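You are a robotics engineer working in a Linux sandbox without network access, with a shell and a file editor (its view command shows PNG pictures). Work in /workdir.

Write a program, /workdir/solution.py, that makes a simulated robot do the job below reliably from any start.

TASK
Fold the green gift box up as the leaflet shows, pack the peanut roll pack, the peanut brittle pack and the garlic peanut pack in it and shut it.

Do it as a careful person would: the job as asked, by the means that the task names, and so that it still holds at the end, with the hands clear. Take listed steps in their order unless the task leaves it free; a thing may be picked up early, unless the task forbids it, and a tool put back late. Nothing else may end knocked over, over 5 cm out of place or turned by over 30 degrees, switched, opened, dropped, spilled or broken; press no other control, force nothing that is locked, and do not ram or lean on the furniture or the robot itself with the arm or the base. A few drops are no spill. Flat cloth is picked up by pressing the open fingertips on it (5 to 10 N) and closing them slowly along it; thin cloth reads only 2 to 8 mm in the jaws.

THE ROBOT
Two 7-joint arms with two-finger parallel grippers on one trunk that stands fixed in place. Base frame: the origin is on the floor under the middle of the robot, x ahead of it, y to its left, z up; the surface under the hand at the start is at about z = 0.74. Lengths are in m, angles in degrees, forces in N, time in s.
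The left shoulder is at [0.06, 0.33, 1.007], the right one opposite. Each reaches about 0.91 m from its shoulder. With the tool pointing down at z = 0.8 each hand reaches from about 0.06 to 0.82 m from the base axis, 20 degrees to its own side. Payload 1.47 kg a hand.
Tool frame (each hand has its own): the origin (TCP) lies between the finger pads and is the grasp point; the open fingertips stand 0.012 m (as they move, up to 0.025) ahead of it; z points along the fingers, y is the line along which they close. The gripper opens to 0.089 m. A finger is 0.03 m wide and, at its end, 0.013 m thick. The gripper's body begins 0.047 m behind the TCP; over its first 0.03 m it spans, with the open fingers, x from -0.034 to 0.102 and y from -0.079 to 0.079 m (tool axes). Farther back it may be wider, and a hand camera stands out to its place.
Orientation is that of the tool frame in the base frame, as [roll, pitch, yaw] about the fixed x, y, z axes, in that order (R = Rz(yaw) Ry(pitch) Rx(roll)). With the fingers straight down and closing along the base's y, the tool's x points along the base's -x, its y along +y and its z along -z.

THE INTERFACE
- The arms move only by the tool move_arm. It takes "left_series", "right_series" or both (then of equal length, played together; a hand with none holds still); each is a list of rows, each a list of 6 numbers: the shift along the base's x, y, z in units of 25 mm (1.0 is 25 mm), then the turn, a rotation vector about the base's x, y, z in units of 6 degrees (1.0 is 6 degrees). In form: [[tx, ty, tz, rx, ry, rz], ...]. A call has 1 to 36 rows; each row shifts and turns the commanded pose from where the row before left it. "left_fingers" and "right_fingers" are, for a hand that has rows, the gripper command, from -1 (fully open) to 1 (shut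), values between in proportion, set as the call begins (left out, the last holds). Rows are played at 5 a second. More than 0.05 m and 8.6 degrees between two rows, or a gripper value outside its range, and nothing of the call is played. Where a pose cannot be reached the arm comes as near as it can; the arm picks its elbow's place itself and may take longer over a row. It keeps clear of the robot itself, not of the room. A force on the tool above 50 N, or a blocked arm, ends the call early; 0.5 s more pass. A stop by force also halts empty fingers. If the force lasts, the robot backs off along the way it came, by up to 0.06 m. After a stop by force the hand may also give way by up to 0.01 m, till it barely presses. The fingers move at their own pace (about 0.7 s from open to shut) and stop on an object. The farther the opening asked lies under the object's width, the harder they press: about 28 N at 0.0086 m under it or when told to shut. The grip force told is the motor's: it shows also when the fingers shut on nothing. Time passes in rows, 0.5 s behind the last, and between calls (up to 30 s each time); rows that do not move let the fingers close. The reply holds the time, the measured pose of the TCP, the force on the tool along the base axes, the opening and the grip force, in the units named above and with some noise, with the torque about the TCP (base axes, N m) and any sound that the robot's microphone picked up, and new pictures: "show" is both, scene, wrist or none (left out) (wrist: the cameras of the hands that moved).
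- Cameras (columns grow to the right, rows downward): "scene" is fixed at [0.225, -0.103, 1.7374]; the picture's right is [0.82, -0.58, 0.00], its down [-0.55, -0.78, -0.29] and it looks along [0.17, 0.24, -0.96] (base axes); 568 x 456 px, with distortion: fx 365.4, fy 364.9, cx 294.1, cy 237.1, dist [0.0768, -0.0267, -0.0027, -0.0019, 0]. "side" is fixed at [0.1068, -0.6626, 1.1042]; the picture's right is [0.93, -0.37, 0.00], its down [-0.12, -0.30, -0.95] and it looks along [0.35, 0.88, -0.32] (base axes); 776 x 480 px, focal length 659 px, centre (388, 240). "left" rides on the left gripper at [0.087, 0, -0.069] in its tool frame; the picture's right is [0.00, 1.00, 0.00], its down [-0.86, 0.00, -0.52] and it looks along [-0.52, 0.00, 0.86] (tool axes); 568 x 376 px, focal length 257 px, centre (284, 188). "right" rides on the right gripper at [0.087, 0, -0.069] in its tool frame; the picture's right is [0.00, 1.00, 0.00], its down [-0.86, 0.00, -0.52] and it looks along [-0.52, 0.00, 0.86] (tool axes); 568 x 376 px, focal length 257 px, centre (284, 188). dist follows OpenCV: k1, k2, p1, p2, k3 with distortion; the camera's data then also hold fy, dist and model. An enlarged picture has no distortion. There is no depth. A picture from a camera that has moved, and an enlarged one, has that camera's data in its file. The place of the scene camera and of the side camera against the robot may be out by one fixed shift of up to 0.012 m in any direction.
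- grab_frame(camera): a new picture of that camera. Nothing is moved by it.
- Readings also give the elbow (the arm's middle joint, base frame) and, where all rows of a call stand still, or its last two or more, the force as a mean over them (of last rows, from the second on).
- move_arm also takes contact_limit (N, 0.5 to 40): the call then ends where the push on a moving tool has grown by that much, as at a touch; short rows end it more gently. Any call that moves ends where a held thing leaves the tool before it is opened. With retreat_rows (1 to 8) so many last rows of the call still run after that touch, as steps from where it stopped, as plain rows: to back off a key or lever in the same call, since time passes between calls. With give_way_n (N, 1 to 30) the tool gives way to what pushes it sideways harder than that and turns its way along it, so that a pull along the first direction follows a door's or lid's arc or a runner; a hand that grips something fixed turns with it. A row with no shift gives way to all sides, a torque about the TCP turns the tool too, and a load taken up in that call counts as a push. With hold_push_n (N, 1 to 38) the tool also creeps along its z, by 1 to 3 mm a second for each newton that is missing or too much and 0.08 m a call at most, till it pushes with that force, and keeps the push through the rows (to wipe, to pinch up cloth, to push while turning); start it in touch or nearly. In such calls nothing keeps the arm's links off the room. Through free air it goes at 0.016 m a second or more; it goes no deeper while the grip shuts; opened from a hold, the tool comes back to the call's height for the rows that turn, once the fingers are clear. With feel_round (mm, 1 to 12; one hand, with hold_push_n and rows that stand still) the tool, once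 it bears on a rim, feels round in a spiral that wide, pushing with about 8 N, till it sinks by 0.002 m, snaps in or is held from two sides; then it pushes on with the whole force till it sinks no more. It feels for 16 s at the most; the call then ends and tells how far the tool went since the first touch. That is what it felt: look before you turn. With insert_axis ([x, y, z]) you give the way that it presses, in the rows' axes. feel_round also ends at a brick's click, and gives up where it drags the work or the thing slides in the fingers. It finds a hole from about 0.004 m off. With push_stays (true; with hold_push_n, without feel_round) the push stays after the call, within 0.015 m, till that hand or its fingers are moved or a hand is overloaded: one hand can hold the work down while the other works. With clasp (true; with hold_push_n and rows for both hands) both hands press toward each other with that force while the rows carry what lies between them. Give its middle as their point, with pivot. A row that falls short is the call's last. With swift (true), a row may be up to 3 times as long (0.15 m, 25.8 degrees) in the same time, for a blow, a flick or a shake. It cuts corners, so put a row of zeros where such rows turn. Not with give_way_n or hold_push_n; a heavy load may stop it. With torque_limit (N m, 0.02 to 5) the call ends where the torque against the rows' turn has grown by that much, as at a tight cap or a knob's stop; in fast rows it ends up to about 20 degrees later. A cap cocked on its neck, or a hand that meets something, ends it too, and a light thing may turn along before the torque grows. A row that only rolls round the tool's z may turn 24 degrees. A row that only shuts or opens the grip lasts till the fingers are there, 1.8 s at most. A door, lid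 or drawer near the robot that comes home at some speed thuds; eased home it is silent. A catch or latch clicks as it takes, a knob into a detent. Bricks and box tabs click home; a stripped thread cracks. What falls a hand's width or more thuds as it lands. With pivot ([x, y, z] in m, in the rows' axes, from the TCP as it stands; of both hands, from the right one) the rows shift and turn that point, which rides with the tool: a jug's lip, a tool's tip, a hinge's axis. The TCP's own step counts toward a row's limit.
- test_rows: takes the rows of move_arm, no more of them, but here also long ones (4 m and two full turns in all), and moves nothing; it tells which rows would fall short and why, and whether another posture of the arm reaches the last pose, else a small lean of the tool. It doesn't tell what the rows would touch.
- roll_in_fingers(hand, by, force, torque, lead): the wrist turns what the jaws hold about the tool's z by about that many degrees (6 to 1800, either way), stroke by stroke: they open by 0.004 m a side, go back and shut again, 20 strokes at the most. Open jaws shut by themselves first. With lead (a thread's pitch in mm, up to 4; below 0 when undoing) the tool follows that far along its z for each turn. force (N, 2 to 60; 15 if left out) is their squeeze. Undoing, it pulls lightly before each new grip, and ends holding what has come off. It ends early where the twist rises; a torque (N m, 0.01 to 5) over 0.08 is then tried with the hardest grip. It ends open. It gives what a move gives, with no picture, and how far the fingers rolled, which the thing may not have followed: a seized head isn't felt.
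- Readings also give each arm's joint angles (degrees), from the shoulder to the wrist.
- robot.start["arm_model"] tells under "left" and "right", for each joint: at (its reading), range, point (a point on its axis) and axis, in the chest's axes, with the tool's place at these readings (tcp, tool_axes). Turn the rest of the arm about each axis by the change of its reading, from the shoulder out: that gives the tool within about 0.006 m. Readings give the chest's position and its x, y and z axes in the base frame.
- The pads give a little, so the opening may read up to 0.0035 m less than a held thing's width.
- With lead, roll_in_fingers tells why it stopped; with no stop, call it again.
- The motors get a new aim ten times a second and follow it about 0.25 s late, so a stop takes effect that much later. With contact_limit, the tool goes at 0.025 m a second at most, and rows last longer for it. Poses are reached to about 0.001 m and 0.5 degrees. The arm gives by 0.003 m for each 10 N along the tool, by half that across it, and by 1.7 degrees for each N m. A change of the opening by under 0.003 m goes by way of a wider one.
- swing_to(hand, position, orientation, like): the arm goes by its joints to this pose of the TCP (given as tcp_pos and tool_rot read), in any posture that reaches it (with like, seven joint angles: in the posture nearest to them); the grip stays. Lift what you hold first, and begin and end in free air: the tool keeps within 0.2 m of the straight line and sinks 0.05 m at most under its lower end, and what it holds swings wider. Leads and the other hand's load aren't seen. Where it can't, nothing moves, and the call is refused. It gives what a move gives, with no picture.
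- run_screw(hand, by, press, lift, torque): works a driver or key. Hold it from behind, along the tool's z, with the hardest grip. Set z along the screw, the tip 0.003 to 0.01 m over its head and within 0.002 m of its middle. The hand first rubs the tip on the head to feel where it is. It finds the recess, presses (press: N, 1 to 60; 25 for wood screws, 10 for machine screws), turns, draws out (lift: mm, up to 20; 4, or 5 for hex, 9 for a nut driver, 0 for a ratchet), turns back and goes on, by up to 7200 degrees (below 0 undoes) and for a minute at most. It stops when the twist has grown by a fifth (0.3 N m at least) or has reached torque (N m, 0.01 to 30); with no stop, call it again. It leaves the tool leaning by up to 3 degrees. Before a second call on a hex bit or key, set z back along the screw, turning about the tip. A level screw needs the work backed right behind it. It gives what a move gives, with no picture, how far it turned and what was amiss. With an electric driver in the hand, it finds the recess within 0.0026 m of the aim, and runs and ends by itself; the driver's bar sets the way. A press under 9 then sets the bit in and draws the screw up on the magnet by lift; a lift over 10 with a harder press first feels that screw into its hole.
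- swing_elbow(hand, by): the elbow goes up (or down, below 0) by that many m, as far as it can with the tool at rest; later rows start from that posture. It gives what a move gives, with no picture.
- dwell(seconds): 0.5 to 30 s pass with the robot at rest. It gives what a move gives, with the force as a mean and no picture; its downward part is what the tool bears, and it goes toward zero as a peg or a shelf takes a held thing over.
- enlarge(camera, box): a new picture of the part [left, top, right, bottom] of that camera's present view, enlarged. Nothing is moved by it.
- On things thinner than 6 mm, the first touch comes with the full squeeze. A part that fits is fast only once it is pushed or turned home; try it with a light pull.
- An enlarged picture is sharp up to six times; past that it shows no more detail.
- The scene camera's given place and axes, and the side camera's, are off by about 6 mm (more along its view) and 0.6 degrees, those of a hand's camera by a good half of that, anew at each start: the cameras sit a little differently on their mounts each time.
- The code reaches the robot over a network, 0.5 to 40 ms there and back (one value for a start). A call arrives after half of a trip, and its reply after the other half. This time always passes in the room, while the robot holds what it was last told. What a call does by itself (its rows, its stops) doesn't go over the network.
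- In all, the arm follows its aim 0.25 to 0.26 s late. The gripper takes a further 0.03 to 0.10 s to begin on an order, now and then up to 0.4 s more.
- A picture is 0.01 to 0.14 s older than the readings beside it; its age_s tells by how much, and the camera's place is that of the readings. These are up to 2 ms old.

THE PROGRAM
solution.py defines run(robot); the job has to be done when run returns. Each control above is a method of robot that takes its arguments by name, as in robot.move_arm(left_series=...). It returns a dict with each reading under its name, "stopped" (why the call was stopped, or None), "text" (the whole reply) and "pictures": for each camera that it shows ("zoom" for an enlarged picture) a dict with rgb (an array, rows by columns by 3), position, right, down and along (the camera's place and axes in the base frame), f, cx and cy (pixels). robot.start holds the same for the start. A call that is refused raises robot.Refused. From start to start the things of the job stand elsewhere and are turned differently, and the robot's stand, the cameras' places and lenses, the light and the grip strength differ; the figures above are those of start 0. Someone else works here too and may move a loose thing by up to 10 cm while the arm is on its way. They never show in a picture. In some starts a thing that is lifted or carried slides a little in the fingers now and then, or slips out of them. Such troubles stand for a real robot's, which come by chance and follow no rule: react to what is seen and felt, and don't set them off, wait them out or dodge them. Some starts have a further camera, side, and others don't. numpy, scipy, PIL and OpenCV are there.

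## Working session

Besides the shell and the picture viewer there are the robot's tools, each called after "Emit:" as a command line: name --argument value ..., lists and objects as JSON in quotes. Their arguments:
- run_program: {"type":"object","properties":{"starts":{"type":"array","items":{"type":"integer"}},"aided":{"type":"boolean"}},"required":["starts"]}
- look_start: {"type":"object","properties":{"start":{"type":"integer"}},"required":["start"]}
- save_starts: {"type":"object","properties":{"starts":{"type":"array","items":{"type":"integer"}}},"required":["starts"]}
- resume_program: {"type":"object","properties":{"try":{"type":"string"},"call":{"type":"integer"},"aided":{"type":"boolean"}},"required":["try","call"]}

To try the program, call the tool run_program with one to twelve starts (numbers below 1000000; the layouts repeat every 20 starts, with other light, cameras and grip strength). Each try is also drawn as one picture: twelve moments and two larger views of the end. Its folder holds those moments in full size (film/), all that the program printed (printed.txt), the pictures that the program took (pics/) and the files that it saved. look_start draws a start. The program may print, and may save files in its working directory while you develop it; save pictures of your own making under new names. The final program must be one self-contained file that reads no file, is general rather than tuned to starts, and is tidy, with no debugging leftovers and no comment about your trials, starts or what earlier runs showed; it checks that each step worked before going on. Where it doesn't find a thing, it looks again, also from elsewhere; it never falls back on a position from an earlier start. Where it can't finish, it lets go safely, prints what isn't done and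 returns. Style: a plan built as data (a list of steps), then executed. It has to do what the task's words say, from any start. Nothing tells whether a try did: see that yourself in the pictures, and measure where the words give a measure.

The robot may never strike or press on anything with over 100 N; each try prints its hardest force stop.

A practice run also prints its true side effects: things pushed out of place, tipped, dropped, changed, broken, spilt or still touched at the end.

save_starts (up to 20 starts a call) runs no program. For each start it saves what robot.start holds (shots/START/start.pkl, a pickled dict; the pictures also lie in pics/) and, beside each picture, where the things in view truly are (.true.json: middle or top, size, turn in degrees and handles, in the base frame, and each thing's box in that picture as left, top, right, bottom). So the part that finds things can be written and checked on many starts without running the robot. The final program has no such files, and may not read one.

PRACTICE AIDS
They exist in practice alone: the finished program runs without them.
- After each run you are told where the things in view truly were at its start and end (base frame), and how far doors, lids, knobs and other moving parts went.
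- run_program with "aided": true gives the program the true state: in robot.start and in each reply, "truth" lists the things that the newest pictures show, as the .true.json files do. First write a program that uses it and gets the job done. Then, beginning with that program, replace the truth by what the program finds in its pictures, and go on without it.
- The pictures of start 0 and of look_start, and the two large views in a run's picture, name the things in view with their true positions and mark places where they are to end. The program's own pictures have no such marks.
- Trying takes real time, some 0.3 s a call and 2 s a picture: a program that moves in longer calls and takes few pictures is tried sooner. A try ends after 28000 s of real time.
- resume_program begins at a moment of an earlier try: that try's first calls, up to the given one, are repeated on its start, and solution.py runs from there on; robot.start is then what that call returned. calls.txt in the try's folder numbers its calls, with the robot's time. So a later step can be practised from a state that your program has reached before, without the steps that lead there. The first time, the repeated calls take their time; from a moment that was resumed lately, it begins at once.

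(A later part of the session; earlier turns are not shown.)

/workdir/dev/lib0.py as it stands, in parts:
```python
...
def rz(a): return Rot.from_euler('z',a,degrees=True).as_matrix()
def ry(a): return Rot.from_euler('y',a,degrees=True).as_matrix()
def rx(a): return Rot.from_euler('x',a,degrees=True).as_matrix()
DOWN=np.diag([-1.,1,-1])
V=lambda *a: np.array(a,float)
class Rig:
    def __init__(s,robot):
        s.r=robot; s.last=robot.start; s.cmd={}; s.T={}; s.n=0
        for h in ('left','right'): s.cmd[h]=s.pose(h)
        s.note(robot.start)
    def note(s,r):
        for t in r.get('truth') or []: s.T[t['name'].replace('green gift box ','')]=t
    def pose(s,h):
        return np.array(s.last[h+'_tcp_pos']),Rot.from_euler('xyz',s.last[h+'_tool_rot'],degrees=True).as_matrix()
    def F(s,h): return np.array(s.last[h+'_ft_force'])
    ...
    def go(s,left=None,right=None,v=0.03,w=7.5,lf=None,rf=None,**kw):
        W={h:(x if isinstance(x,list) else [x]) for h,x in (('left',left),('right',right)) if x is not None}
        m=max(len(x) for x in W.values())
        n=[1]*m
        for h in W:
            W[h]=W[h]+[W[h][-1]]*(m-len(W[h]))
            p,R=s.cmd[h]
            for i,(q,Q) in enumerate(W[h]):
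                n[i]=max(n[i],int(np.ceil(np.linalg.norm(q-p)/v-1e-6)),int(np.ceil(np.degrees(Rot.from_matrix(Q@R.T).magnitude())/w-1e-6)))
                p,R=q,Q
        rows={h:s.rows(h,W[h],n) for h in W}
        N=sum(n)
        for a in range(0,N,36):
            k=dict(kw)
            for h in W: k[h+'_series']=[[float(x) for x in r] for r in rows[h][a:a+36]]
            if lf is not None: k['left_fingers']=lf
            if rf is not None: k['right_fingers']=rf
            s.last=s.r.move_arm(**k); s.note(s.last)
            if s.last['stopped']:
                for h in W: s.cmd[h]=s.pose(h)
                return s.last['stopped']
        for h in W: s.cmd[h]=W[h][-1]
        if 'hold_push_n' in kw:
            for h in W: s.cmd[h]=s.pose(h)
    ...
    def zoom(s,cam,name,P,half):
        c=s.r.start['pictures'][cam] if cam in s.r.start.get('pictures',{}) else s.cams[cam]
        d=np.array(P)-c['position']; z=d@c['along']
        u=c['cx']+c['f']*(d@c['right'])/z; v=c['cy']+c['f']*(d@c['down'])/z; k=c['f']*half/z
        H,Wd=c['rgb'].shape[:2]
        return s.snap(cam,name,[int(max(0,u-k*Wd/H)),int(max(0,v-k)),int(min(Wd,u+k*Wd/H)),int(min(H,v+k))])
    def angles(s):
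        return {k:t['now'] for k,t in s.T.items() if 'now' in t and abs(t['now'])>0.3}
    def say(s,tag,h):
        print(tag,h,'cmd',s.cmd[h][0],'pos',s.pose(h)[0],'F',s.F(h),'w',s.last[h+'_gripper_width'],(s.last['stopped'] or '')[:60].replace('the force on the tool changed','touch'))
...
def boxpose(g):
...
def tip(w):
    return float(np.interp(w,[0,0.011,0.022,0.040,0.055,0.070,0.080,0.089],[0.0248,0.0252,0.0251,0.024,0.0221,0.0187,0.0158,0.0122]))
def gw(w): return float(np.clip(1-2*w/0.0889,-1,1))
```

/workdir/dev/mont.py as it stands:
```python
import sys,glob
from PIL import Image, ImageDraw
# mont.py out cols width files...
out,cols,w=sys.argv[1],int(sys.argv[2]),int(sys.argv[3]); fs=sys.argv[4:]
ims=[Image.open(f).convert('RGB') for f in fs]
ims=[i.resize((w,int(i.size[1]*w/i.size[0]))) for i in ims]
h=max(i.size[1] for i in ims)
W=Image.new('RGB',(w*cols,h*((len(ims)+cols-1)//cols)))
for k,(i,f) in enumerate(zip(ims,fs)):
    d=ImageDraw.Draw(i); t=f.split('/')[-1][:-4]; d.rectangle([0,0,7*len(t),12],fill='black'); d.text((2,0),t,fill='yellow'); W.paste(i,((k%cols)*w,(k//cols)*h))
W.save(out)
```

Emit:
run_program --starts '[5]' --aided true

```text
start 5: the program ran to its end; ended at 71 s after 69 calls; force stops 0; side effects: gb is still touched; picture: runs/005_start5/film.png
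truly, at the start (base frame, m): green gift box middle [0.468, 0.118, 0.741], turned -73.0 degrees; peanut roll pack middle [0.457, -0.369, 0.754], turned -22.0 degrees; green gift box inside top [0.472, 0.119, 0.742], turned -73.0 degrees; peanut brittle pack middle [0.491, -0.294, 0.754], turned -25.0 degrees; garlic peanut pack middle [0.524, -0.219, 0.754], turned -28.0 degrees; green gift box front wall middle [0.39, 0.095, 0.741], turned to 0.0 degrees (shut 90.0, open 0.0); green gift box left outer wall middle [0.433, 0.235, 0.741], turned to -0.0 degrees (shut 90.0, open 0.0); green gift box back wall middle [0.547, 0.141, 0.741], turned to -0.0 degrees (shut 90.0, open 0.0); green gift box left front ear middle [0.358, 0.205, 0.741], turned to -0.0 degrees (shut 90.0, open 0.0); green gift box left wall top middle [0.424, 0.265, 0.741], turned to 0.0 degrees (shut 90.0, open 0.0); green gift box left back ear middle [0.512, 0.251, 0.741], turned to 0.0 degrees (shut 90.0, open 0.0); green gift box right outer wall middle [0.503, 0.001, 0.741], turned to -0.0 degrees (shut 90.0, open 0.0); green gift box right front ear middle [0.423, -0.014, 0.741], turned to -0.0 degrees (shut 90.0, open 0.0); green gift box left inner wall middle [0.416, 0.294, 0.741], turned to 0.0 degrees (shut 90.0, open 0.0); snack tray middle [0.491, -0.294, 0.746], turned -24.0 degrees; green gift box right back ear middle [0.577, 0.031, 0.741], turned to 0.0 degrees (shut 90.0, open 0.0)
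truly, at the end (base frame, m): green gift box middle [0.479, 0.12, 0.741], turned -74.0 degrees; peanut roll pack middle [0.457, -0.369, 0.754], turned -22.0 degrees; green gift box inside top [0.483, 0.121, 0.742], turned -74.0 degrees; peanut brittle pack middle [0.491, -0.294, 0.754], turned -25.0 degrees; garlic peanut pack middle [0.524, -0.219, 0.754], turned -28.0 degrees; green gift box front wall middle [0.4, 0.097, 0.741], turned to 0.1 degrees (shut 90.0, open 0.0); green gift box right front ear middle [0.434, -0.013, 0.741], turned to 0.0 degrees (shut 90.0, open 0.0); green gift box right outer wall middle [0.513, 0.002, 0.741], turned to 0.0 degrees (shut 90.0, open 0.0); green gift box right wall top middle [0.521, -0.027, 0.741], turned to -0.0 degrees (shut 90.0, open 0.0); green gift box left front ear middle [0.37, 0.207, 0.741], turned to 0.3 degrees (shut 90.0, open 0.0); green gift box back wall middle [0.558, 0.142, 0.741], turned to -0.0 degrees (shut 90.0, open 0.0); green gift box right inner wall middle [0.53, -0.056, 0.741], turned to 0.0 degrees (shut 90.0, open 0.0); green gift box right back ear middle [0.588, 0.032, 0.741], turned to 0.0 degrees (shut 90.0, open 0.0); green gift box left outer wall middle [0.445, 0.237, 0.741], turned to 0.1 degrees (shut 90.0, open 0.0); green gift box left wall top middle [0.436, 0.266, 0.741], turned to 0.0 degrees (shut 90.0, open 0.0); green gift box left back ear middle [0.524, 0.252, 0.741], turned to 0.3 degrees (shut 90.0, open 0.0)
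truly, parts that move: green gift box front wall turns from 90 (shut) to 0 (open) degrees: 0 at the start, 0 to 0.1 on the way, 0.1 at the end; green gift box left outer wall turns from 90 (shut) to 0 (open) degrees: -0 at the start, -0 to 0.2 on the way, 0.1 at the end; green gift box back wall turns from 90 (shut) to 0 (open) degrees: -0 at the start, -0 to -0 on the way, -0 at the end; green gift box left front ear turns from 90 (shut) to 0 (open) degrees: -0 at the start, -0 to 0.3 on the way, 0.3 at the end; green gift box left wall top turns from 90 (shut) to 0 (open) degrees: 0 at the start, 0 to 0 on the way, 0 at the end; green gift box left back ear turns from 90 (shut) to 0 (open) degrees: 0 at the start, 0 to 0.3 on the way, 0.3 at the end; green gift box right outer wall turns from 90 (shut) to 0 (open) degrees: -0 at the start, -0 to 0.2 on the way, 0 at the end; green gift box right front ear turns from 90 (shut) to 0 (open) degrees: -0 at the start, -0 to -0 on the way, 0 at the end
] F [-0.8 -1.1  4.2] w 0.0893 
  drag left cmd [0.4735 0.1154 0.7546] pos [0.473  0.1153 0.755 ] F [0.3 0.2 1.8] w 0.0893 
  drag left cmd [0.4735 0.1004 0.7546] pos [0.4725 0.0999 0.755 ] F [-0.2  1.1  2.3] w 0.0893 
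  > d_pad {} [0.4726 0.123  0.74  ] -74.09655064307438
  moved [-0.0006 -0.0077  0.    ]
padtilt left cmd [0.4724 0.1226 0.7688] pos [0.473  0.1214 0.7713] F [-1.7  0.3  4.5] w 0.0294 
  drag left cmd [0.4724 0.1376 0.7688] pos [0.4728 0.1359 0.7717] F [-0.5 -1.9  5.3] w 0.0294 
  drag left cmd [0.4724 0.1526 0.7688] pos [0.4727 0.1516 0.7715] F [-0.5 -2.6  5.7] w 0.0294 
  > d_padtilt {} [0.4742 0.1354 0.74  ] -74.43718905609674
  moved [0.0016 0.0124 0.    ]
corner left cmd [0.4749 0.1355 0.7548] pos [0.4749 0.1352 0.7573] F [-2.7  0.6  6.9] w 0.0893 
  drag left cmd [0.4749 0.1205 0.7548] pos [0.4744 0.1218 0.7571] F [0.1 0.7 4.4] w 0.0893 
  drag left cmd [0.4749 0.1055 0.7548] pos [0.475  0.1068 0.7573] F [-1.2  2.1  5.1] w 0.0893 
  > d_corner {} [0.4757 0.1185 0.74  ] -73.92093416542708
  moved [ 0.0016 -0.0169  0.    ]
touch left cmd [0.4067 0.0628 0.7609] pos [0.4067 0.0628 0.7609] F [-0.1 -0.2  1. ] w 0.0683 stopped in row 7 (left hand): touch 
[0.4068 0.0622 0.7597]
press left cmd [0.4068 0.0622 0.7587] pos [0.4071 0.0625 0.7606] F [-0.7  1.4  4.5] w 0.0684 
  > b0 {} [0.4757 0.1185 0.74  ] -73.91324802628276
close left cmd [0.4087 0.0628 0.7596] pos [0.4076 0.0615 0.7612] F [-3.2  0.1  4.9] w 0.0649 
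3.0
close left cmd [0.4106 0.0633 0.7606] pos [0.4099 0.0618 0.7621] F [-2.7 -0.3  4.6] w 0.0608 
1.9
  > b1 {} [0.4773 0.119  0.74  ] -73.86076158784039
tilt 0 left cmd [0.4114 0.0636 0.762 ] pos [0.4118 0.0624 0.7628] F [-0.9  0.6  2.5] w 0.0598 
  > b2_00 {} [0.4789 0.1196 0.74  ] -73.81941956192236
tilt 3 left cmd [0.4125 0.0639 0.7635] pos [0.4129 0.0635 0.7646] F [-1.1  0.4  4.1] w 0.0598 
  > b2_03 {} [0.4788 0.1197 0.74  ] -73.77955354401468
tilt 6 left cmd [0.4137 0.0642 0.765 ] pos [0.414  0.0638 0.7662] F [-1.5  0.6  4.2] w 0.0598 
  > b2_06 {} [0.4789 0.1196 0.74  ] -73.81941956192236
tilt 10 left cmd [0.4154 0.0647 0.7669] pos [0.4161 0.0642 0.7683] F [0.9 0.9 5.3] w 0.0598 
  > b2_10 {} [0.4789 0.1196 0.74  ] -73.81941956192236
tilt 15 left cmd [0.4176 0.0654 0.769 ] pos [0.419  0.0648 0.771 ] F [-0.3  0.7  4.7] w 0.0606 
  > b2_15 {} [0.4788 0.1196 0.74  ] -73.82605773257458
tilt 20 left cmd [0.4201 0.0661 0.771 ] pos [0.4225 0.0657 0.7727] F [0.9 1.  5. ] w 0.0606 
  > b2_20 {} [0.4788 0.1195 0.74  ] -73.8489388229177
```

```bash
cd /workdir; r=runs/005_start5; head -n 17 $r/printed.txt | cut -c1-130; python3 dev/mont.py v/m.png 3 600 $r/b0.png $r/b1.png $r/b2_03.png
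```

```text
[0.4679 0.1181 0.74  ] -73.45508201344923
open10 left cmd [0.4687 0.1178 0.7493] pos [0.4691 0.1175 0.754 ] F [-3.5  2.4 10.5] w 0.0893 
  drag left cmd [0.4687 0.1328 0.7493] pos [0.4693 0.1313 0.7538] F [-1.2 -3.4  7.9] w 0.0893 
  drag left cmd [0.4687 0.1478 0.7493] pos [0.469  0.1452 0.7535] F [-4.3 -1.8 14.1] w 0.0893 
  > d_open10 {} [0.4693 0.1336 0.74  ] -74.13836137044885
  moved [0.0014 0.0155 0.    ]
shut10 left cmd [0.4683 0.1342 0.7613] pos [0.4687 0.1339 0.7661] F [-2.9  2.2 11.3] w 0.0 
  drag left cmd [0.4683 0.1192 0.7613] pos [0.4707 0.1198 0.7661] F [ 1.2  3.8 10.9] w 0.0 
  drag left cmd [0.4683 0.1042 0.7613] pos [0.4699 0.105  0.7663] F [-0.3  4.1 13.5] w 0.0 
  > d_shut10 {} [0.4718 0.1162 0.74  ] -73.85783295169419
  moved [ 0.0025 -0.0174  0.    ]
shut3 left cmd [0.4723 0.1161 0.7648] pos [0.4724 0.116  0.7662] F [-1.5  1.5  4.4] w 0.0 
  drag left cmd [0.4723 0.1311 0.7648] pos [0.4726 0.1294 0.7664] F [-1.  -2.2  6.7] w 0.0 
  drag left cmd [0.4723 0.1461 0.7648] pos [0.4722 0.1451 0.7661] F [-0.8 -1.8  4.9] w 0.0 
  > d_shut3 {} [0.4732 0.1307 0.74  ] -74.47868294335977
  moved [0.0013 0.0145 0.    ]
pad left cmd [0.4735 0.1304 0.7546] pos [0.4736 0.1292 0.757 ] F [-0.8 -1.1  4.2] w 0.0893 
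```

View /workdir/v/m.png

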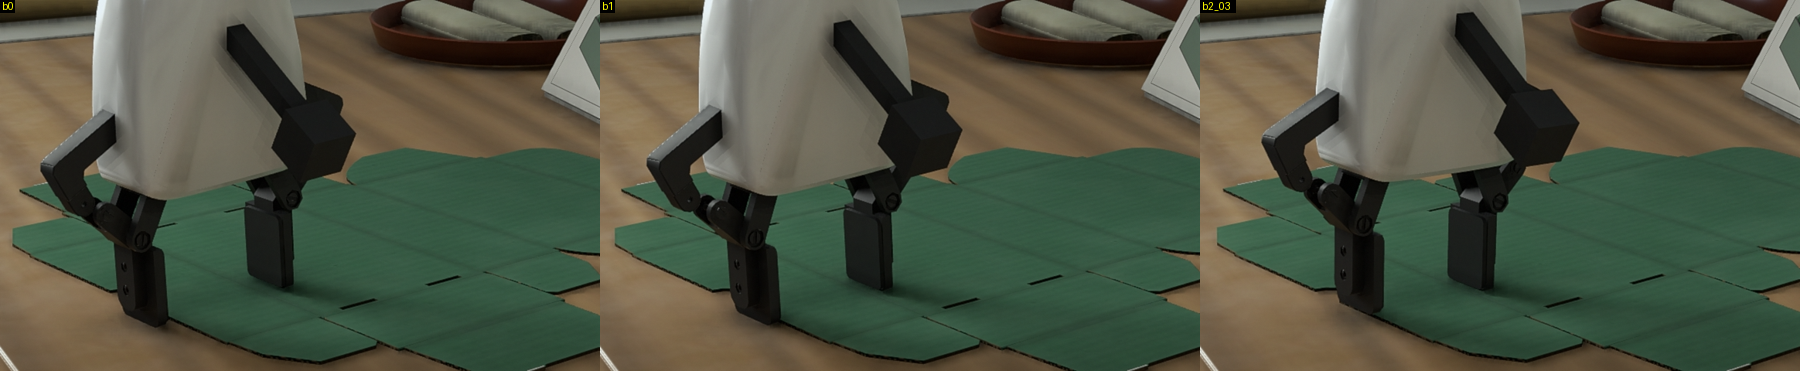

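```bash
cd /workdir; cat > dev/e4.py <<'E'
def run(robot):
    g=Rig(robot)
    c,yaw=boxpose(g); print(c,yaw); B=rz(yaw)
    def look(name,half=0.12,P=V(0,-0.06,0.04)):
        g.T={}; g.zoom('side',name,c+B@P,half); print('  >',name,g.angles(),*boxpose(g))
    def at(R,w,P,sd=0): return (c+B@P-R@V(0,sd*w/2,tip(w)),R)
    g.go(right=[(V(0.42,-0.25,1.02),rz(a)@DOWN) for a in (-90,-180,yaw-180)])
    RL=B@ry(-25)@rz(90)@DOWN
    g.go(left=at(RL,0,V(-0.06,0.02,0.1)),lf=1)
    g.go(left=at(RL,0,V(-0.06,0.02,0.015)))
    g.go(left=at(RL,0,V(-0.06,0.02,-0.01)),contact_limit=3,v=0.003); g.say('touch','left')
    p=g.cmd['left'][0]; g.go(left=(p-V(0,0,0.009),RL)); g.say('hold','left')
    w=0.04
    R=B@rx(5)@rz(180)@DOWN
    g.go(right=at(R,w,V(0.05,-0.117,0.1),1),rf=gw(w)); g.say('above','right'); print(g.last['right_joint angles'])
    g.go(right=at(R,w,V(0.05,-0.117,0.01),1))
    g.go(right=at(R,w,V(0.05,-0.117,-0.01),1),contact_limit=3,v=0.002); g.say('touch','right'); print(at(R,w,V(0.05,-0.117,0),1)[0])
    z=0.0002
    g.go(right=at(R,w,V(0.05,-0.117,z),1)); g.say('down','right')
    for y in (-0.111,-0.108,-0.106,-0.104):
        g.go(right=at(R,w,V(0.05,y,z),1),v=0.002); g.say('push','right')
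    look('b0')
    for a in (2,5,10,15,20):
        P=V(0.05,-0.0535-0.0505*np.cos(np.radians(a)),z+0.057*np.sin(np.radians(a)))
        g.go(right=at(B@rx(5+a)@rz(180)@DOWN,w,P,1),v=0.002,w=2); g.say('lift','right'); look('b1_%02d'%a)
    g.go(right=at(B@rx(25)@rz(180)@DOWN,w,P+V(0,-0.03,0),1),v=0.003); look('b2')
E
cat dev/lib0.py dev/e4.py > solution.py
```

```text
(no output)
```

Emit:
run_program --starts '[5]' --aided true

```text
start 5: the program ran to its end; ended at 33 s after 26 calls; force stops 0; side effects: gb is still touched; picture: runs/006_start5/film.png
truly, at the start (base frame, m): green gift box middle [0.468, 0.118, 0.741], turned -73.0 degrees; peanut roll pack middle [0.457, -0.369, 0.754], turned -22.0 degrees; green gift box inside top [0.472, 0.119, 0.742], turned -73.0 degrees; peanut brittle pack middle [0.491, -0.294, 0.754], turned -25.0 degrees; garlic peanut pack middle [0.524, -0.219, 0.754], turned -28.0 degrees; green gift box front wall middle [0.39, 0.095, 0.741], turned to 0.0 degrees (shut 90.0, open 0.0); green gift box left outer wall middle [0.433, 0.235, 0.741], turned to -0.0 degrees (shut 90.0, open 0.0); green gift box back wall middle [0.547, 0.141, 0.741], turned to -0.0 degrees (shut 90.0, open 0.0); green gift box left front ear middle [0.358, 0.205, 0.741], turned to -0.0 degrees (shut 90.0, open 0.0); green gift box left wall top middle [0.424, 0.265, 0.741], turned to 0.0 degrees (shut 90.0, open 0.0); green gift box left back ear middle [0.512, 0.251, 0.741], turned to 0.0 degrees (shut 90.0, open 0.0); green gift box right outer wall middle [0.503, 0.001, 0.741], turned to -0.0 degrees (shut 90.0, open 0.0); green gift box right front ear middle [0.423, -0.014, 0.741], turned to -0.0 degrees (shut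 90.0, open 0.0); green gift box left inner wall middle [0.416, 0.294, 0.741], turned to 0.0 degrees (shut 90.0, open 0.0); snack tray middle [0.491, -0.294, 0.746], turned -24.0 degrees; green gift box right back ear middle [0.577, 0.031, 0.741], turned to 0.0 degrees (shut 90.0, open 0.0)
truly, at the end (base frame, m): green gift box middle [0.472, 0.119, 0.741], turned -72.0 degrees; peanut roll pack middle [0.457, -0.369, 0.754], turned -22.0 degrees; green gift box inside top [0.476, 0.121, 0.742], turned -72.0 degrees; peanut brittle pack middle [0.491, -0.294, 0.754], turned -25.0 degrees; garlic peanut pack middle [0.524, -0.219, 0.754], turned -28.0 degrees; green gift box left outer wall middle [0.435, 0.236, 0.741], turned to 0.0 degrees (shut 90.0, open 0.0); green gift box left back ear middle [0.514, 0.253, 0.741], turned to 0.0 degrees (shut 90.0, open 0.0); green gift box front wall middle [0.394, 0.094, 0.741], turned to 0.5 degrees (shut 90.0, open 0.0); green gift box left wall top middle [0.425, 0.265, 0.741], turned to -0.0 degrees (shut 90.0, open 0.0); green gift box right front ear middle [0.431, -0.014, 0.741], turned to 0.0 degrees (shut 90.0, open 0.0); green gift box back wall middle [0.55, 0.144, 0.741], turned to 0.0 degrees (shut 90.0, open 0.0); green gift box left front ear middle [0.361, 0.204, 0.741], turned to 0.0 degrees (shut 90.0, open 0.0); green gift box left inner wall middle [0.416, 0.294, 0.741], turned to -0.0 degrees (shut 90.0, open 0.0); green gift box left lid wing middle [0.596, 0.271, 0.741], turned to 0.0 degrees (shut 90.0, open 0.0); green gift box right outer wall middle [0.509, 0.003, 0.741], turned to 0.0 degrees (shut 90.0, open 0.0); green gift box lid middle [0.627, 0.169, 0.741], turned to -0.0 degrees (shut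 90.0, open 0.0)
truly, parts that move: green gift box front wall turns from 90 (shut) to 0 (open) degrees: 0 at the start, 0 to 0.5 on the way, 0.5 at the end; green gift box left outer wall turns from 90 (shut) to 0 (open) degrees: -0 at the start, -0 to -0 on the way, 0 at the end; green gift box back wall turns from 90 (shut) to 0 (open) degrees: -0 at the start, -0 to -0 on the way, 0 at the end; green gift box left front ear turns from 90 (shut) to 0 (open) degrees: -0 at the start, -0 to -0 on the way, 0 at the end; green gift box left wall top turns from 90 (shut) to 0 (open) degrees: 0 at the start, 0 to 0 on the way, -0 at the end; green gift box left back ear turns from 90 (shut) to 0 (open) degrees: 0 at the start, 0 to 0 on the way, 0 at the end; green gift box right outer wall turns from 90 (shut) to 0 (open) degrees: -0 at the start, -0 to -0 on the way, 0 at the end; green gift box right front ear turns from 90 (shut) to 0 (open) degrees: -0 at the start, -0 to -0 on the way, 0 at the end
[0.4679 0.1181 0.74  ] -73.45508201344923
touch left cmd [0.4669 0.1912 0.7671] pos [0.4669 0.1912 0.7671] F [-0.1  0.1  1.2] w 0.0 stopped in row 6 (left hand): touch 
hold left cmd [0.4669 0.1912 0.7581] pos [0.467  0.1911 0.7653] F [-7.1  2.1 23. ] w 0.0 
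above right cmd [0.3871 0.0419 0.8657] pos [0.3878 0.0418 0.866 ] F [ 0.  -0.9  0.5] w 0.04 
[37.5, 9.9, 12.2, 124.1, -7.1, 42.2, 128.2]
touch right cmd [0.3874 0.0422 0.7667] pos [0.3874 0.0422 0.7667] F [0.8 0.2 0.1] w 0.04 stopped in row 6 (right hand): touch
[0.3871 0.0419 0.7657]
down right cmd [0.3871 0.0419 0.7659] pos [0.3877 0.0417 0.7666] F [-1.5 -0.7  2.9] w 0.0405 
push right cmd [0.3928 0.0436 0.7659] pos [0.3925 0.0429 0.7664] F [-1.3 -1.4  3.4] w 0.0405 
push right cmd [0.3957 0.0445 0.7659] pos [0.3948 0.0436 0.7664] F [-2.1 -1.5  5.3] w 0.0409 
push right cmd [0.3976 0.0451 0.7659] pos [0.3961 0.044  0.7661] F [-3.4 -1.5  5. ] w 0.0411 
push right cmd [0.3995 0.0456 0.7659] pos [0.3985 0.0447 0.7661] F [-3.4 -1.8  5.3] w 0.0411 
  > b0 {} [0.471  0.1191 0.74  ] -72.66203389273713
lift right cmd [0.3987 0.0454 0.7684] pos [0.3985 0.0439 0.7673] F [-1.5 -1.3  0.3] w 0.0404 
  > b1_02 {} [0.4719 0.1192 0.74  ] -72.27797884713279
lift right cmd [0.3975 0.045  0.7723] pos [0.3973 0.0449 0.7719] F [0. 0. 0.] w 0.0401 
  > b1_05 {'front wall': 0.5} [0.4721 0.1194 0.74  ] -72.26969566843994
lift right cmd [0.3957 0.0445 0.7785] pos [0.3967 0.0445 0.7785] F [-0.4  0.4 -0.6] w 0.0401 
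  > b1_10 {'front wall': 0.5} [0.4721 0.1193 0.74  ] -72.25168874326059
lift right cmd [0.3942 0.0441 0.7843] pos [0.3945 0.044  0.7842] F [-0.2  0.6 -0.3] w 0.0401 
  > b1_15 {'front wall': 0.5} [0.4721 0.1193 0.74  ] -72.25168874326059
lift right cmd [0.393  0.0437 0.7899] pos [0.3936 0.0433 0.7896] F [1.4 0.9 1. ] w 0.0401 
  > b1_20 {'front wall': 0.5} [0.4721 0.1193 0.74  ] -72.25168874326059
  > b2 {'front wall': 0.5} [0.4721 0.1194 0.74  ] -72.2510782973763
```

```bash
cd /workdir; cat > dev/e4.py <<'E'
def run(robot):
    g=Rig(robot)
    c,yaw=boxpose(g); print(c,yaw); B=rz(yaw)
    def look(name,half=0.12,P=V(0,-0.06,0.04)):
        g.T={}; g.zoom('side',name,c+B@P,half); print('  >',name,g.angles(),*boxpose(g))
    def at(R,w,P,sd=0): return (c+B@P-R@V(0,sd*w/2,tip(w)),R)
    g.go(right=[(V(0.42,-0.25,1.02),rz(a)@DOWN) for a in (-90,-180,yaw-180)],left=[(V(0.47,0.14,0.95),rz(a)@DOWN) for a in (70,140,yaw+270)])
    RL=B@rx(-20)@rz(270)@DOWN
    wl=0.08
    g.go(left=at(RL,wl,V(0.02,0.035,0.1)),lf=gw(wl))
    g.go(left=at(RL,wl,V(0.02,0.035,0.015)))
    g.go(left=at(RL,wl,V(0.02,0.035,-0.01)),contact_limit=3,v=0.003); g.say('touch','left')
    p=g.cmd['left'][0]; g.go(left=(p-V(0,0,0.009),RL)); g.say('hold','left')
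    w=0.04; X=0.03
    R=B@rx(5)@rz(180)@DOWN
    g.go(right=at(R,w,V(X,-0.117,0.1),1),rf=gw(w)); g.say('above','right'); print(g.last['right_joint angles'])
    g.go(right=at(R,w,V(X,-0.117,0.01),1))
    g.go(right=at(R,w,V(X,-0.117,-0.01),1),contact_limit=3,v=0.002); g.say('touch','right'); print(at(R,w,V(X,-0.117,0),1)[0])
    z=0.0008
    g.go(right=at(R,w,V(X,-0.117,z),1)); g.say('down','right')
    for y in (-0.111,-0.108,-0.105):
        g.go(right=at(R,w,V(X,y,z),1),v=0.002); g.say('push','right')
    for a in (3,6,10,15,20):
        P=V(X,-0.0535-0.050*np.cos(np.radians(a)),z+0.057*np.sin(np.radians(a)))
        g.go(right=at(B@rx(5+a)@rz(180)@DOWN,w,P,1),v=0.002,w=2); g.say('lift','right')
        if a>5: look('b1_%02d'%a)
    g.go(right=at(B@rx(25)@rz(180)@DOWN,w,P+V(0,-0.03,0),1),v=0.003); look('b2')
E
cat dev/lib0.py dev/e4.py > solution.py
```

```text
(no output)
```

Emit:
run_program --starts '[5]' --aided true

```text
start 5: the program ran to its end; ended at 33 s after 23 calls; force stops 0; side effects: gb is still touched; picture: runs/007_start5/film.png
truly, at the start (base frame, m): green gift box middle [0.468, 0.118, 0.741], turned -73.0 degrees; peanut roll pack middle [0.457, -0.369, 0.754], turned -22.0 degrees; green gift box inside top [0.472, 0.119, 0.742], turned -73.0 degrees; peanut brittle pack middle [0.491, -0.294, 0.754], turned -25.0 degrees; garlic peanut pack middle [0.524, -0.219, 0.754], turned -28.0 degrees; green gift box front wall middle [0.39, 0.095, 0.741], turned to 0.0 degrees (shut 90.0, open 0.0); green gift box left outer wall middle [0.433, 0.235, 0.741], turned to -0.0 degrees (shut 90.0, open 0.0); green gift box back wall middle [0.547, 0.141, 0.741], turned to -0.0 degrees (shut 90.0, open 0.0); green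 gift box left front ear middle [0.358, 0.205, 0.741], turned to -0.0 degrees (shut 90.0, open 0.0); green gift box left wall top middle [0.424, 0.265, 0.741], turned to 0.0 degrees (shut 90.0, open 0.0); green gift box left back ear middle [0.512, 0.251, 0.741], turned to 0.0 degrees (shut 90.0, open 0.0); green gift box right outer wall middle [0.503, 0.001, 0.741], turned to -0.0 degrees (shut 90.0, open 0.0); green gift box right front ear middle [0.423, -0.014, 0.741], turned to -0.0 degrees (shut 90.0, open 0.0); green gift box left inner wall middle [0.416, 0.294, 0.741], turned to 0.0 degrees (shut 90.0, open 0.0); snack tray middle [0.491, -0.294, 0.746], turned -24.0 degrees; green gift box right back ear middle [0.577, 0.031, 0.741], turned to 0.0 degrees (shut 90.0, open 0.0)
truly, at the end (base frame, m): green gift box middle [0.474, 0.118, 0.741], turned -73.0 degrees; peanut roll pack middle [0.457, -0.369, 0.754], turned -22.0 degrees; green gift box inside top [0.478, 0.119, 0.742], turned -73.0 degrees; peanut brittle pack middle [0.491, -0.294, 0.754], turned -25.0 degrees; garlic peanut pack middle [0.524, -0.219, 0.754], turned -28.0 degrees; green gift box back wall middle [0.552, 0.142, 0.741], turned to 0.0 degrees (shut 90.0, open 0.0); green gift box front wall middle [0.396, 0.094, 0.741], turned to 0.0 degrees (shut 90.0, open 0.0); green gift box right back ear middle [0.584, 0.032, 0.741], turned to 0.1 degrees (shut 90.0, open 0.0); green gift box right outer wall middle [0.509, 0.001, 0.741], turned to 0.0 degrees (shut 90.0, open 0.0); green gift box right front ear middle [0.43, -0.015, 0.741], turned to -0.0 degrees (shut 90.0, open 0.0); green gift box lid middle [0.63, 0.166, 0.741], turned to -0.0 degrees (shut 90.0, open 0.0);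 green gift box right wall top middle [0.518, -0.028, 0.741], turned to -0.0 degrees (shut 90.0, open 0.0); green gift box left back ear middle [0.517, 0.251, 0.741], turned to 0.0 degrees (shut 90.0, open 0.0); green gift box left outer wall middle [0.438, 0.235, 0.741], turned to 0.0 degrees (shut 90.0, open 0.0); green gift box right lid wing middle [0.662, 0.064, 0.741], turned to 0.1 degrees (shut 90.0, open 0.0); green gift box left front ear middle [0.363, 0.204, 0.741], turned to 0.0 degrees (shut 90.0, open 0.0)
truly, parts that move: green gift box front wall turns from 90 (shut) to 0 (open) degrees: 0 at the start, 0 to 0 on the way, 0 at the end; green gift box left outer wall turns from 90 (shut) to 0 (open) degrees: -0 at the start, -0 to 0.1 on the way, 0 at the end; green gift box back wall turns from 90 (shut) to 0 (open) degrees: -0 at the start, -0 to -0 on the way, 0 at the end; green gift box left front ear turns from 90 (shut) to 0 (open) degrees: -0 at the start, -0 to -0 on the way, 0 at the end; green gift box left wall top turns from 90 (shut) to 0 (open) degrees: 0 at the start, 0 to 0 on the way, 0 at the end; green gift box left back ear turns from 90 (shut) to 0 (open) degrees: 0 at the start, 0 to 0 on the way, 0 at the end; green gift box right outer wall turns from 90 (shut) to 0 (open) degrees: -0 at the start, -0 to 0.1 on the way, 0 at the end; green gift box right front ear turns from 90 (shut) to 0 (open) degrees: -0 at the start, -0 to -0 on the way, -0 at the end
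[0.4679 0.1181 0.74  ] -73.45508201344923
touch left cmd [0.5124 0.1113 0.7618] pos [0.5124 0.1113 0.7618] F [-0.2 -0.2  0.9] w 0.0797 stopped in row 5 (left hand): touch 
hold left cmd [0.5124 0.1113 0.7528] pos [0.5139 0.1103 0.7609] F [-5.3  1.1 15.7] w 0.0811 
above right cmd [0.3814 0.0611 0.8657] pos [0.3823 0.0618 0.8662] F [-0.3  0.3 -0.1] w 0.0396 
[39.2, 11.9, 12.7, 121.4, -8.0, 43.1, 130.6]
touch right cmd [0.3824 0.0607 0.7666] pos [0.3824 0.0607 0.7666] F [ 0.   0.  -0.1] w 0.0396 stopped in row 7 (right hand): touch
[0.3814 0.0611 0.7657]
down right cmd [0.3814 0.0611 0.7665] pos [0.381  0.0614 0.7666] F [-0.9 -0.2  0.6] w 0.0396 
push right cmd [0.3871 0.0628 0.7665] pos [0.3871 0.0633 0.7665] F [-0.8 -0.4  3.3] w 0.0396 
push right cmd [0.39   0.0637 0.7665] pos [0.3884 0.0638 0.7663] F [-2.6 -0.9  3.4] w 0.0398 
push right cmd [0.3929 0.0645 0.7665] pos [0.3899 0.0644 0.7661] F [-2.8 -0.9  3.5] w 0.0405 
lift right cmd [0.3931 0.0646 0.7703] pos [0.3926 0.0645 0.7699] F [-0.1  0.8 -0.1] w 0.0397 
lift right cmd [0.3919 0.0642 0.7741] pos [0.3919 0.0645 0.7735] F [ 0.1 -0.1 -0.9] w 0.0397 
  > b1_06 {} [0.4737 0.1185 0.74  ] -72.90704586855264
lift right cmd [0.3905 0.0638 0.7791] pos [0.3905 0.0642 0.7784] F [ 0.4 -0.6  0.3] w 0.0397 
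  > b1_10 {} [0.474  0.1181 0.74  ] -72.98695175722119
lift right cmd [0.389  0.0634 0.7849] pos [0.3882 0.0637 0.7842] F [ 0.3 -0.8  1.5] w 0.0397 
  > b1_15 {} [0.474 0.118 0.74 ] -73.00051323112704
lift right cmd [0.3878 0.063  0.7905] pos [0.3876 0.063  0.7901] F [-0.5 -0.1 -0.1] w 0.0397 
  > b1_20 {} [0.474 0.118 0.74 ] -73.00051323112704
  > b2 {} [0.4737 0.1179 0.74  ] -72.9801825286948
```

```bash
cd /workdir; cat > dev/e5.py <<'E'
def run(robot):
    g=Rig(robot)
    c,yaw=boxpose(g); print(c,yaw); B=rz(yaw)
    def look(name,half=0.12,P=V(0,-0.06,0.04)):
        g.T={}; g.zoom('side',name,c+B@P,half); print('  >',name,g.angles(),*boxpose(g))
    def at(R,w,P,sd=0): return (c+B@P-R@V(0,sd*w/2,tip(w)),R)
    # clasp of the side walls, pads of the outer fingers
    w=0.03
    RL=lambda a: B@ry(-a)@rz(90)@DOWN
    RR=lambda a: B@ry(a)@rz(90)@DOWN
    g.go(left=at(RL(3),w,V(-0.222,0,0.1),1),right=at(RR(3),w,V(0.222,0,0.1),-1),lf=gw(w),rf=gw(w))
    g.go(left=at(RL(4),w,V(-0.222,0,0.01),1),right=at(RR(4),w,V(0.222,0,0.01),-1))
    g.go(left=at(RL(4),w,V(-0.222,0,0.0),1),right=at(RR(4),w,V(0.222,0,0.0),-1),v=0.003); g.say('down','left'); g.say('down','right')
    for x in (0.212,0.209,0.206):
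        g.go(left=at(RL(4),w,V(-x,0,0.0),1),right=at(RR(4),w,V(x,0,0.0),-1),v=0.003); g.say('in','left'); g.say('in','right')
    for a in (2,5,10,20,30):
        x=0.0933+0.113*np.cos(np.radians(a)); z=0.119*np.sin(np.radians(a))
        g.go(left=at(RL(4+a),w,V(-x,0,z),1),right=at(RR(4+a),w,V(x,0,z),-1),v=0.003,w=2); g.say('up','left'); g.say('up','right')
        look('c%02d'%a,0.2,V(0,0,0.04))
    g.go(left=at(RL(34),w,V(-0.23,0,z),1),right=at(RR(34),w,V(0.23,0,z),-1),v=0.005)
    look('c_free',0.2,V(0,0,0.04))
    g.go(left=at(RL(0),w,V(-0.23,0,0.2),1),right=at(RR(0),w,V(0.23,0,0.2),-1))
    c,yaw=boxpose(g); B=rz(yaw)
    g.go(right=[(V(0.42,-0.25,1.02),rz(a)@DOWN) for a in (-90,-180,yaw-180)],left=[(V(0.47,0.14,0.95),rz(a)@DOWN) for a in (70,140,yaw+270)])
    RL=B@rx(-20)@rz(270)@DOWN
    wl=0.07
    g.go(left=at(RL,wl,V(0.02,0.035,0.1)),lf=gw(wl))
    g.go(left=at(RL,wl,V(0.02,0.035,0.015)))
    g.go(left=at(RL,wl,V(0.02,0.035,-0.01)),contact_limit=3,v=0.003); g.say('touch','left')
    p=g.cmd['left'][0]; g.go(left=(p-V(0.004,0,0.014),RL)); g.say('hold','left')
    w=0.04; X=0.03
    R=B@rx(5)@rz(180)@DOWN
    g.go(right=at(R,w,V(X,-0.117,0.1),1),rf=gw(w))
    g.go(right=at(R,w,V(X,-0.117,0.01),1))
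    z=0.0003
    g.go(right=at(R,w,V(X,-0.117,z),1),v=0.003); g.say('down','right')
    way=[at(R,w,V(X,-0.108,z),1),at(R,w,V(X,-0.101,z),1)]
    for a in (3,8,15,22,30):
        P=V(X,-0.0535-0.046*np.cos(np.radians(a)),z+0.057*np.sin(np.radians(a)))
        way.append(at(B@rx(5+a)@rz(180)@DOWN,w,P,1))
    g.go(right=way,w=8.5); g.say('lift','right'); g.say('','left')
    look('b1')
    g.go(right=at(B@rx(35)@rz(180)@DOWN,w,P+V(0,-0.02,0),1),v=0.003); look('b2')
E
cat dev/lib0.py dev/e5.py > solution.py
```

```text
(no output)
```

Emit:
run_program --starts '[5]' --aided true

```text
start 5: the program ran to its end; ended at 52 s after 32 calls; force stops 0; side effects: gb is still touched; picture: runs/008_start5/film.png
truly, at the start (base frame, m): green gift box middle [0.468, 0.118, 0.741], turned -73.0 degrees; peanut roll pack middle [0.457, -0.369, 0.754], turned -22.0 degrees; green gift box inside top [0.472, 0.119, 0.742], turned -73.0 degrees; peanut brittle pack middle [0.491, -0.294, 0.754], turned -25.0 degrees; garlic peanut pack middle [0.524, -0.219, 0.754], turned -28.0 degrees; green gift box front wall middle [0.39, 0.095, 0.741], turned to 0.0 degrees (shut 90.0, open 0.0); green gift box left outer wall middle [0.433, 0.235, 0.741], turned to -0.0 degrees (shut 90.0, open 0.0); green gift box back wall middle [0.547, 0.141, 0.741], turned to -0.0 degrees (shut 90.0, open 0.0); green gift box left front ear middle [0.358, 0.205, 0.741], turned to -0.0 degrees (shut 90.0, open 0.0); green gift box left wall top middle [0.424, 0.265, 0.741], turned to 0.0 degrees (shut 90.0, open 0.0); green gift box left back ear middle [0.512, 0.251, 0.741], turned to 0.0 degrees (shut 90.0, open 0.0); green gift box right outer wall middle [0.503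, 0.001, 0.741], turned to -0.0 degrees (shut 90.0, open 0.0); green gift box right front ear middle [0.423, -0.014, 0.741], turned to -0.0 degrees (shut 90.0, open 0.0); green gift box left inner wall middle [0.416, 0.294, 0.741], turned to 0.0 degrees (shut 90.0, open 0.0); snack tray middle [0.491, -0.294, 0.746], turned -24.0 degrees; green gift box right back ear middle [0.577, 0.031, 0.741], turned to 0.0 degrees (shut 90.0, open 0.0)
truly, at the end (base frame, m): green gift box middle [0.469, 0.117, 0.741], turned -73.0 degrees; peanut roll pack middle [0.457, -0.369, 0.754], turned -22.0 degrees; green gift box inside top [0.473, 0.118, 0.742], turned -73.0 degrees; peanut brittle pack middle [0.491, -0.294, 0.754], turned -25.0 degrees; garlic peanut pack middle [0.524, -0.219, 0.754], turned -28.0 degrees; green gift box back wall middle [0.547, 0.14, 0.741], turned to 0.0 degrees (shut 90.0, open 0.0); green gift box front wall middle [0.39, 0.094, 0.741], turned to 0.0 degrees (shut 90.0, open 0.0); green gift box right front ear middle [0.424, -0.015, 0.741], turned to 0.0 degrees (shut 90.0, open 0.0); green gift box right back ear middle [0.578, 0.03, 0.741], turned to 0.0 degrees (shut 90.0, open 0.0); green gift box right outer wall middle [0.503, 0.0, 0.741], turned to 0.0 degrees (shut 90.0, open 0.0); green gift box lid middle [0.625, 0.164, 0.741], turned to -0.0 degrees (shut 90.0, open 0.0); green gift box right wall top middle [0.512, -0.029, 0.741], turned to -0.0 degrees (shut 90.0, open 0.0); green gift box left back ear middle [0.513, 0.25, 0.741], turned to 0.0 degrees (shut 90.0, open 0.0); green gift box left outer wall middle [0.434, 0.234, 0.741], turned to 0.0 degrees (shut 90.0, open 0.0); green gift box right lid wing middle [0.657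, 0.062, 0.741], turned to 0.0 degrees (shut 90.0, open 0.0); green gift box left front ear middle [0.359, 0.204, 0.741], turned to 0.0 degrees (shut 90.0, open 0.0)
truly, parts that move: green gift box front wall turns from 90 (shut) to 0 (open) degrees: 0 at the start, 0 to 0 on the way, 0 at the end; green gift box left outer wall turns from 90 (shut) to 0 (open) degrees: -0 at the start, -0 to -0 on the way, 0 at the end; green gift box back wall turns from 90 (shut) to 0 (open) degrees: -0 at the start, -0 to -0 on the way, 0 at the end; green gift box left front ear turns from 90 (shut) to 0 (open) degrees: -0 at the start, -0 to -0 on the way, 0 at the end; green gift box left wall top turns from 90 (shut) to 0 (open) degrees: 0 at the start, 0 to 0 on the way, 0 at the end; green gift box left back ear turns from 90 (shut) to 0 (open) degrees: 0 at the start, 0 to 0 on the way, 0 at the end; green gift box right outer wall turns from 90 (shut) to 0 (open) degrees: -0 at the start, -0 to -0 on the way, 0 at the end; green gift box right front ear turns from 90 (shut) to 0 (open) degrees: -0 at the start, -0 to -0 on the way, 0 at the end
.082   0.7656] pos [ 0.528  -0.0815  0.7665] F [-0.1  0.2 -0.2] w 0.0298 
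in left cmd [0.4113 0.3086 0.7656] pos [0.4111 0.3094 0.7663] F [-1.1  2.9  4.5] w 0.0303 
in right cmd [ 0.5245 -0.0724  0.7656] pos [ 0.5248 -0.0725  0.7667] F [ 0.  -0.8  0.3] w 0.0298 
in left cmd [0.4121 0.3057 0.7656] pos [0.4117 0.3068 0.7664] F [-1.3  1.6  5.2] w 0.0303 
in right cmd [ 0.5236 -0.0696  0.7656] pos [ 0.5236 -0.0698  0.767 ] F [-0.4 -0.2  0.4] w 0.0298 
in left cmd [0.413  0.3029 0.7656] pos [0.4128 0.3051 0.7673] F [-2.2  5.2  8.2] w 0.0309 
in right cmd [ 0.5228 -0.0667  0.7656] pos [ 0.5242 -0.0681  0.7676] F [ 0.4 -1.9  4.6] w 0.03 
up left cmd [0.4127 0.304  0.7702] pos [0.4124 0.303  0.77  ] F [ 0.3 -0.5 -0.4] w 0.0296 
up right cmd [ 0.5231 -0.0678  0.7702] pos [ 0.5236 -0.0677  0.7705] F [0.2 0.1 0. ] w 0.0296 
  > c02 {} [0.4687 0.1173 0.74  ] -73.52139555951118
up left cmd [0.4124 0.3049 0.777 ] pos [0.4125 0.3038 0.7771] F [ 0.  -0.2 -0.1] w 0.0296 
up right cmd [ 0.5234 -0.0687  0.777 ] pos [ 0.5239 -0.0682  0.7785] F [ 1.3  0.  -0.2] w 0.0296 
  > c05 {} [0.4687 0.1173 0.74  ] -73.52139555951118
up left cmd [0.4121 0.306  0.7882] pos [0.4122 0.3054 0.7882] F [ 0.2  0.9 -0.9] w 0.0296 
up right cmd [ 0.5237 -0.0698  0.7882] pos [ 0.5241 -0.0704  0.7894] F [-1.1  0.  -0.4] w 0.0296 
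  > c10 {} [0.4687 0.1173 0.74  ] -73.52139555951118
up left cmd [0.4121 0.3058 0.8093] pos [0.4125 0.3058 0.8091] F [0.2 0.7 0.3] w 0.0296 
up right cmd [ 0.5236 -0.0696  0.8093] pos [ 0.5243 -0.0695  0.8098] F [ 0.2  0.2 -0.7] w 0.0296 
  > c20 {} [0.4687 0.1173 0.74  ] -73.52139555951118
up left cmd [0.4131 0.3026 0.8283] pos [0.4119 0.3017 0.828 ] F [ 0.3  0.8 -0.9] w 0.0296 
up right cmd [ 0.5227 -0.0664  0.8283] pos [ 0.5237 -0.0665  0.8287] F [-0.7 -0.1  0.2] w 0.0296 
  > c30 {} [0.4687 0.1173 0.74  ] -73.52139555951118
  > c_free {} [0.4687 0.1173 0.74  ] -73.52139555951118
touch left cmd [0.5134 0.109  0.7649] pos [0.5134 0.109  0.7649] F [ 0.2  0.  -0.4] w 0.0697 stopped in row 5 (left hand): touch 
hold left cmd [0.5094 0.109  0.7509] pos [0.5127 0.1086 0.7626] F [-2.4  0.8 22. ] w 0.0726 
down right cmd [0.3821 0.0604 0.766 ] pos [0.3832 0.0514 0.7697] F [0.5 0.4 0.7] w 0.0395 
lift right cmd [0.3902 0.0628 0.7999] pos [0.3907 0.054  0.8044] F [-0.4 -0.4 -0.9] w 0.0395 
 left cmd [0.5094 0.109  0.7509] pos [0.5131 0.1083 0.7631] F [-2.3  1.6 22.9] w 0.0715 
  > b1 {} [0.4688 0.117  0.74  ] -73.41187813178016
  > b2 {} [0.4688 0.117  0.74  ] -73.41187813178016
```

```bash
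cd /workdir; python3 - <<'E'
s=open('dev/lib0.py').read()
s=s.replace("""            if s.last['stopped']:
""","""            extra=[l for l in s.last['text'].split('\\n') if not l.startswith(('clock','left_','right_','chest','left joints','right joints','truth')) and 'as much as was asked' not in l]
            if extra: print('   !!',' | '.join(extra)[:400])
            if s.last['stopped']:
""")
s=s.replace("""        W={h:(x if isinstance""","""        for h in ('left','right'):
            if np.linalg.norm(s.F(h))<1.8 and np.linalg.norm(s.pose(h)[0]-s.cmd[h][0])>0.003: print('   !! resync',h,s.pose(h)[0]-s.cmd[h][0]); s.cmd[h]=s.pose(h)
        W={h:(x if isinstance""")
open('dev/lib0.py','w').write(s)
E
cat > dev/e6.py <<'E'
def run(robot):
    g=Rig(robot)
    P=V(0.45,0.42,0.74)
    g.go(left=(P+V(0,0,0.1),DOWN),lf=1)
    for ax,f in (('x',rx),('y',ry)):
        for a in ((0,3,6,12,20,30,45,-12,-30) if ax=='x' else (3,6,12,20,30,45)):
            R=f(a)@DOWN
            q=P-R@V(0,0,0.0248)
            g.go(left=(q+V(0,0,0.014),R))
            g.go(left=(q-V(0,0,0.005),R),contact_limit=3,v=0.003)
            p=g.cmd['left'][0]; g.go(left=(p-V(0,0,0.001),R))
            p,Rm=g.pose('left'); d=Rm.T@V(0,0,-1)
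            print(ax,a,'dir',d,'support %.4f'%(p[2]-0.74),'extra %.4f'%(p[2]-0.74-d[2]*0.0248),'F',g.F('left')[2])
            g.go(left=(q+V(0,0,0.014),R))
E
cat dev/lib0.py dev/e6.py > solution.py
```

```text
(no output)
```

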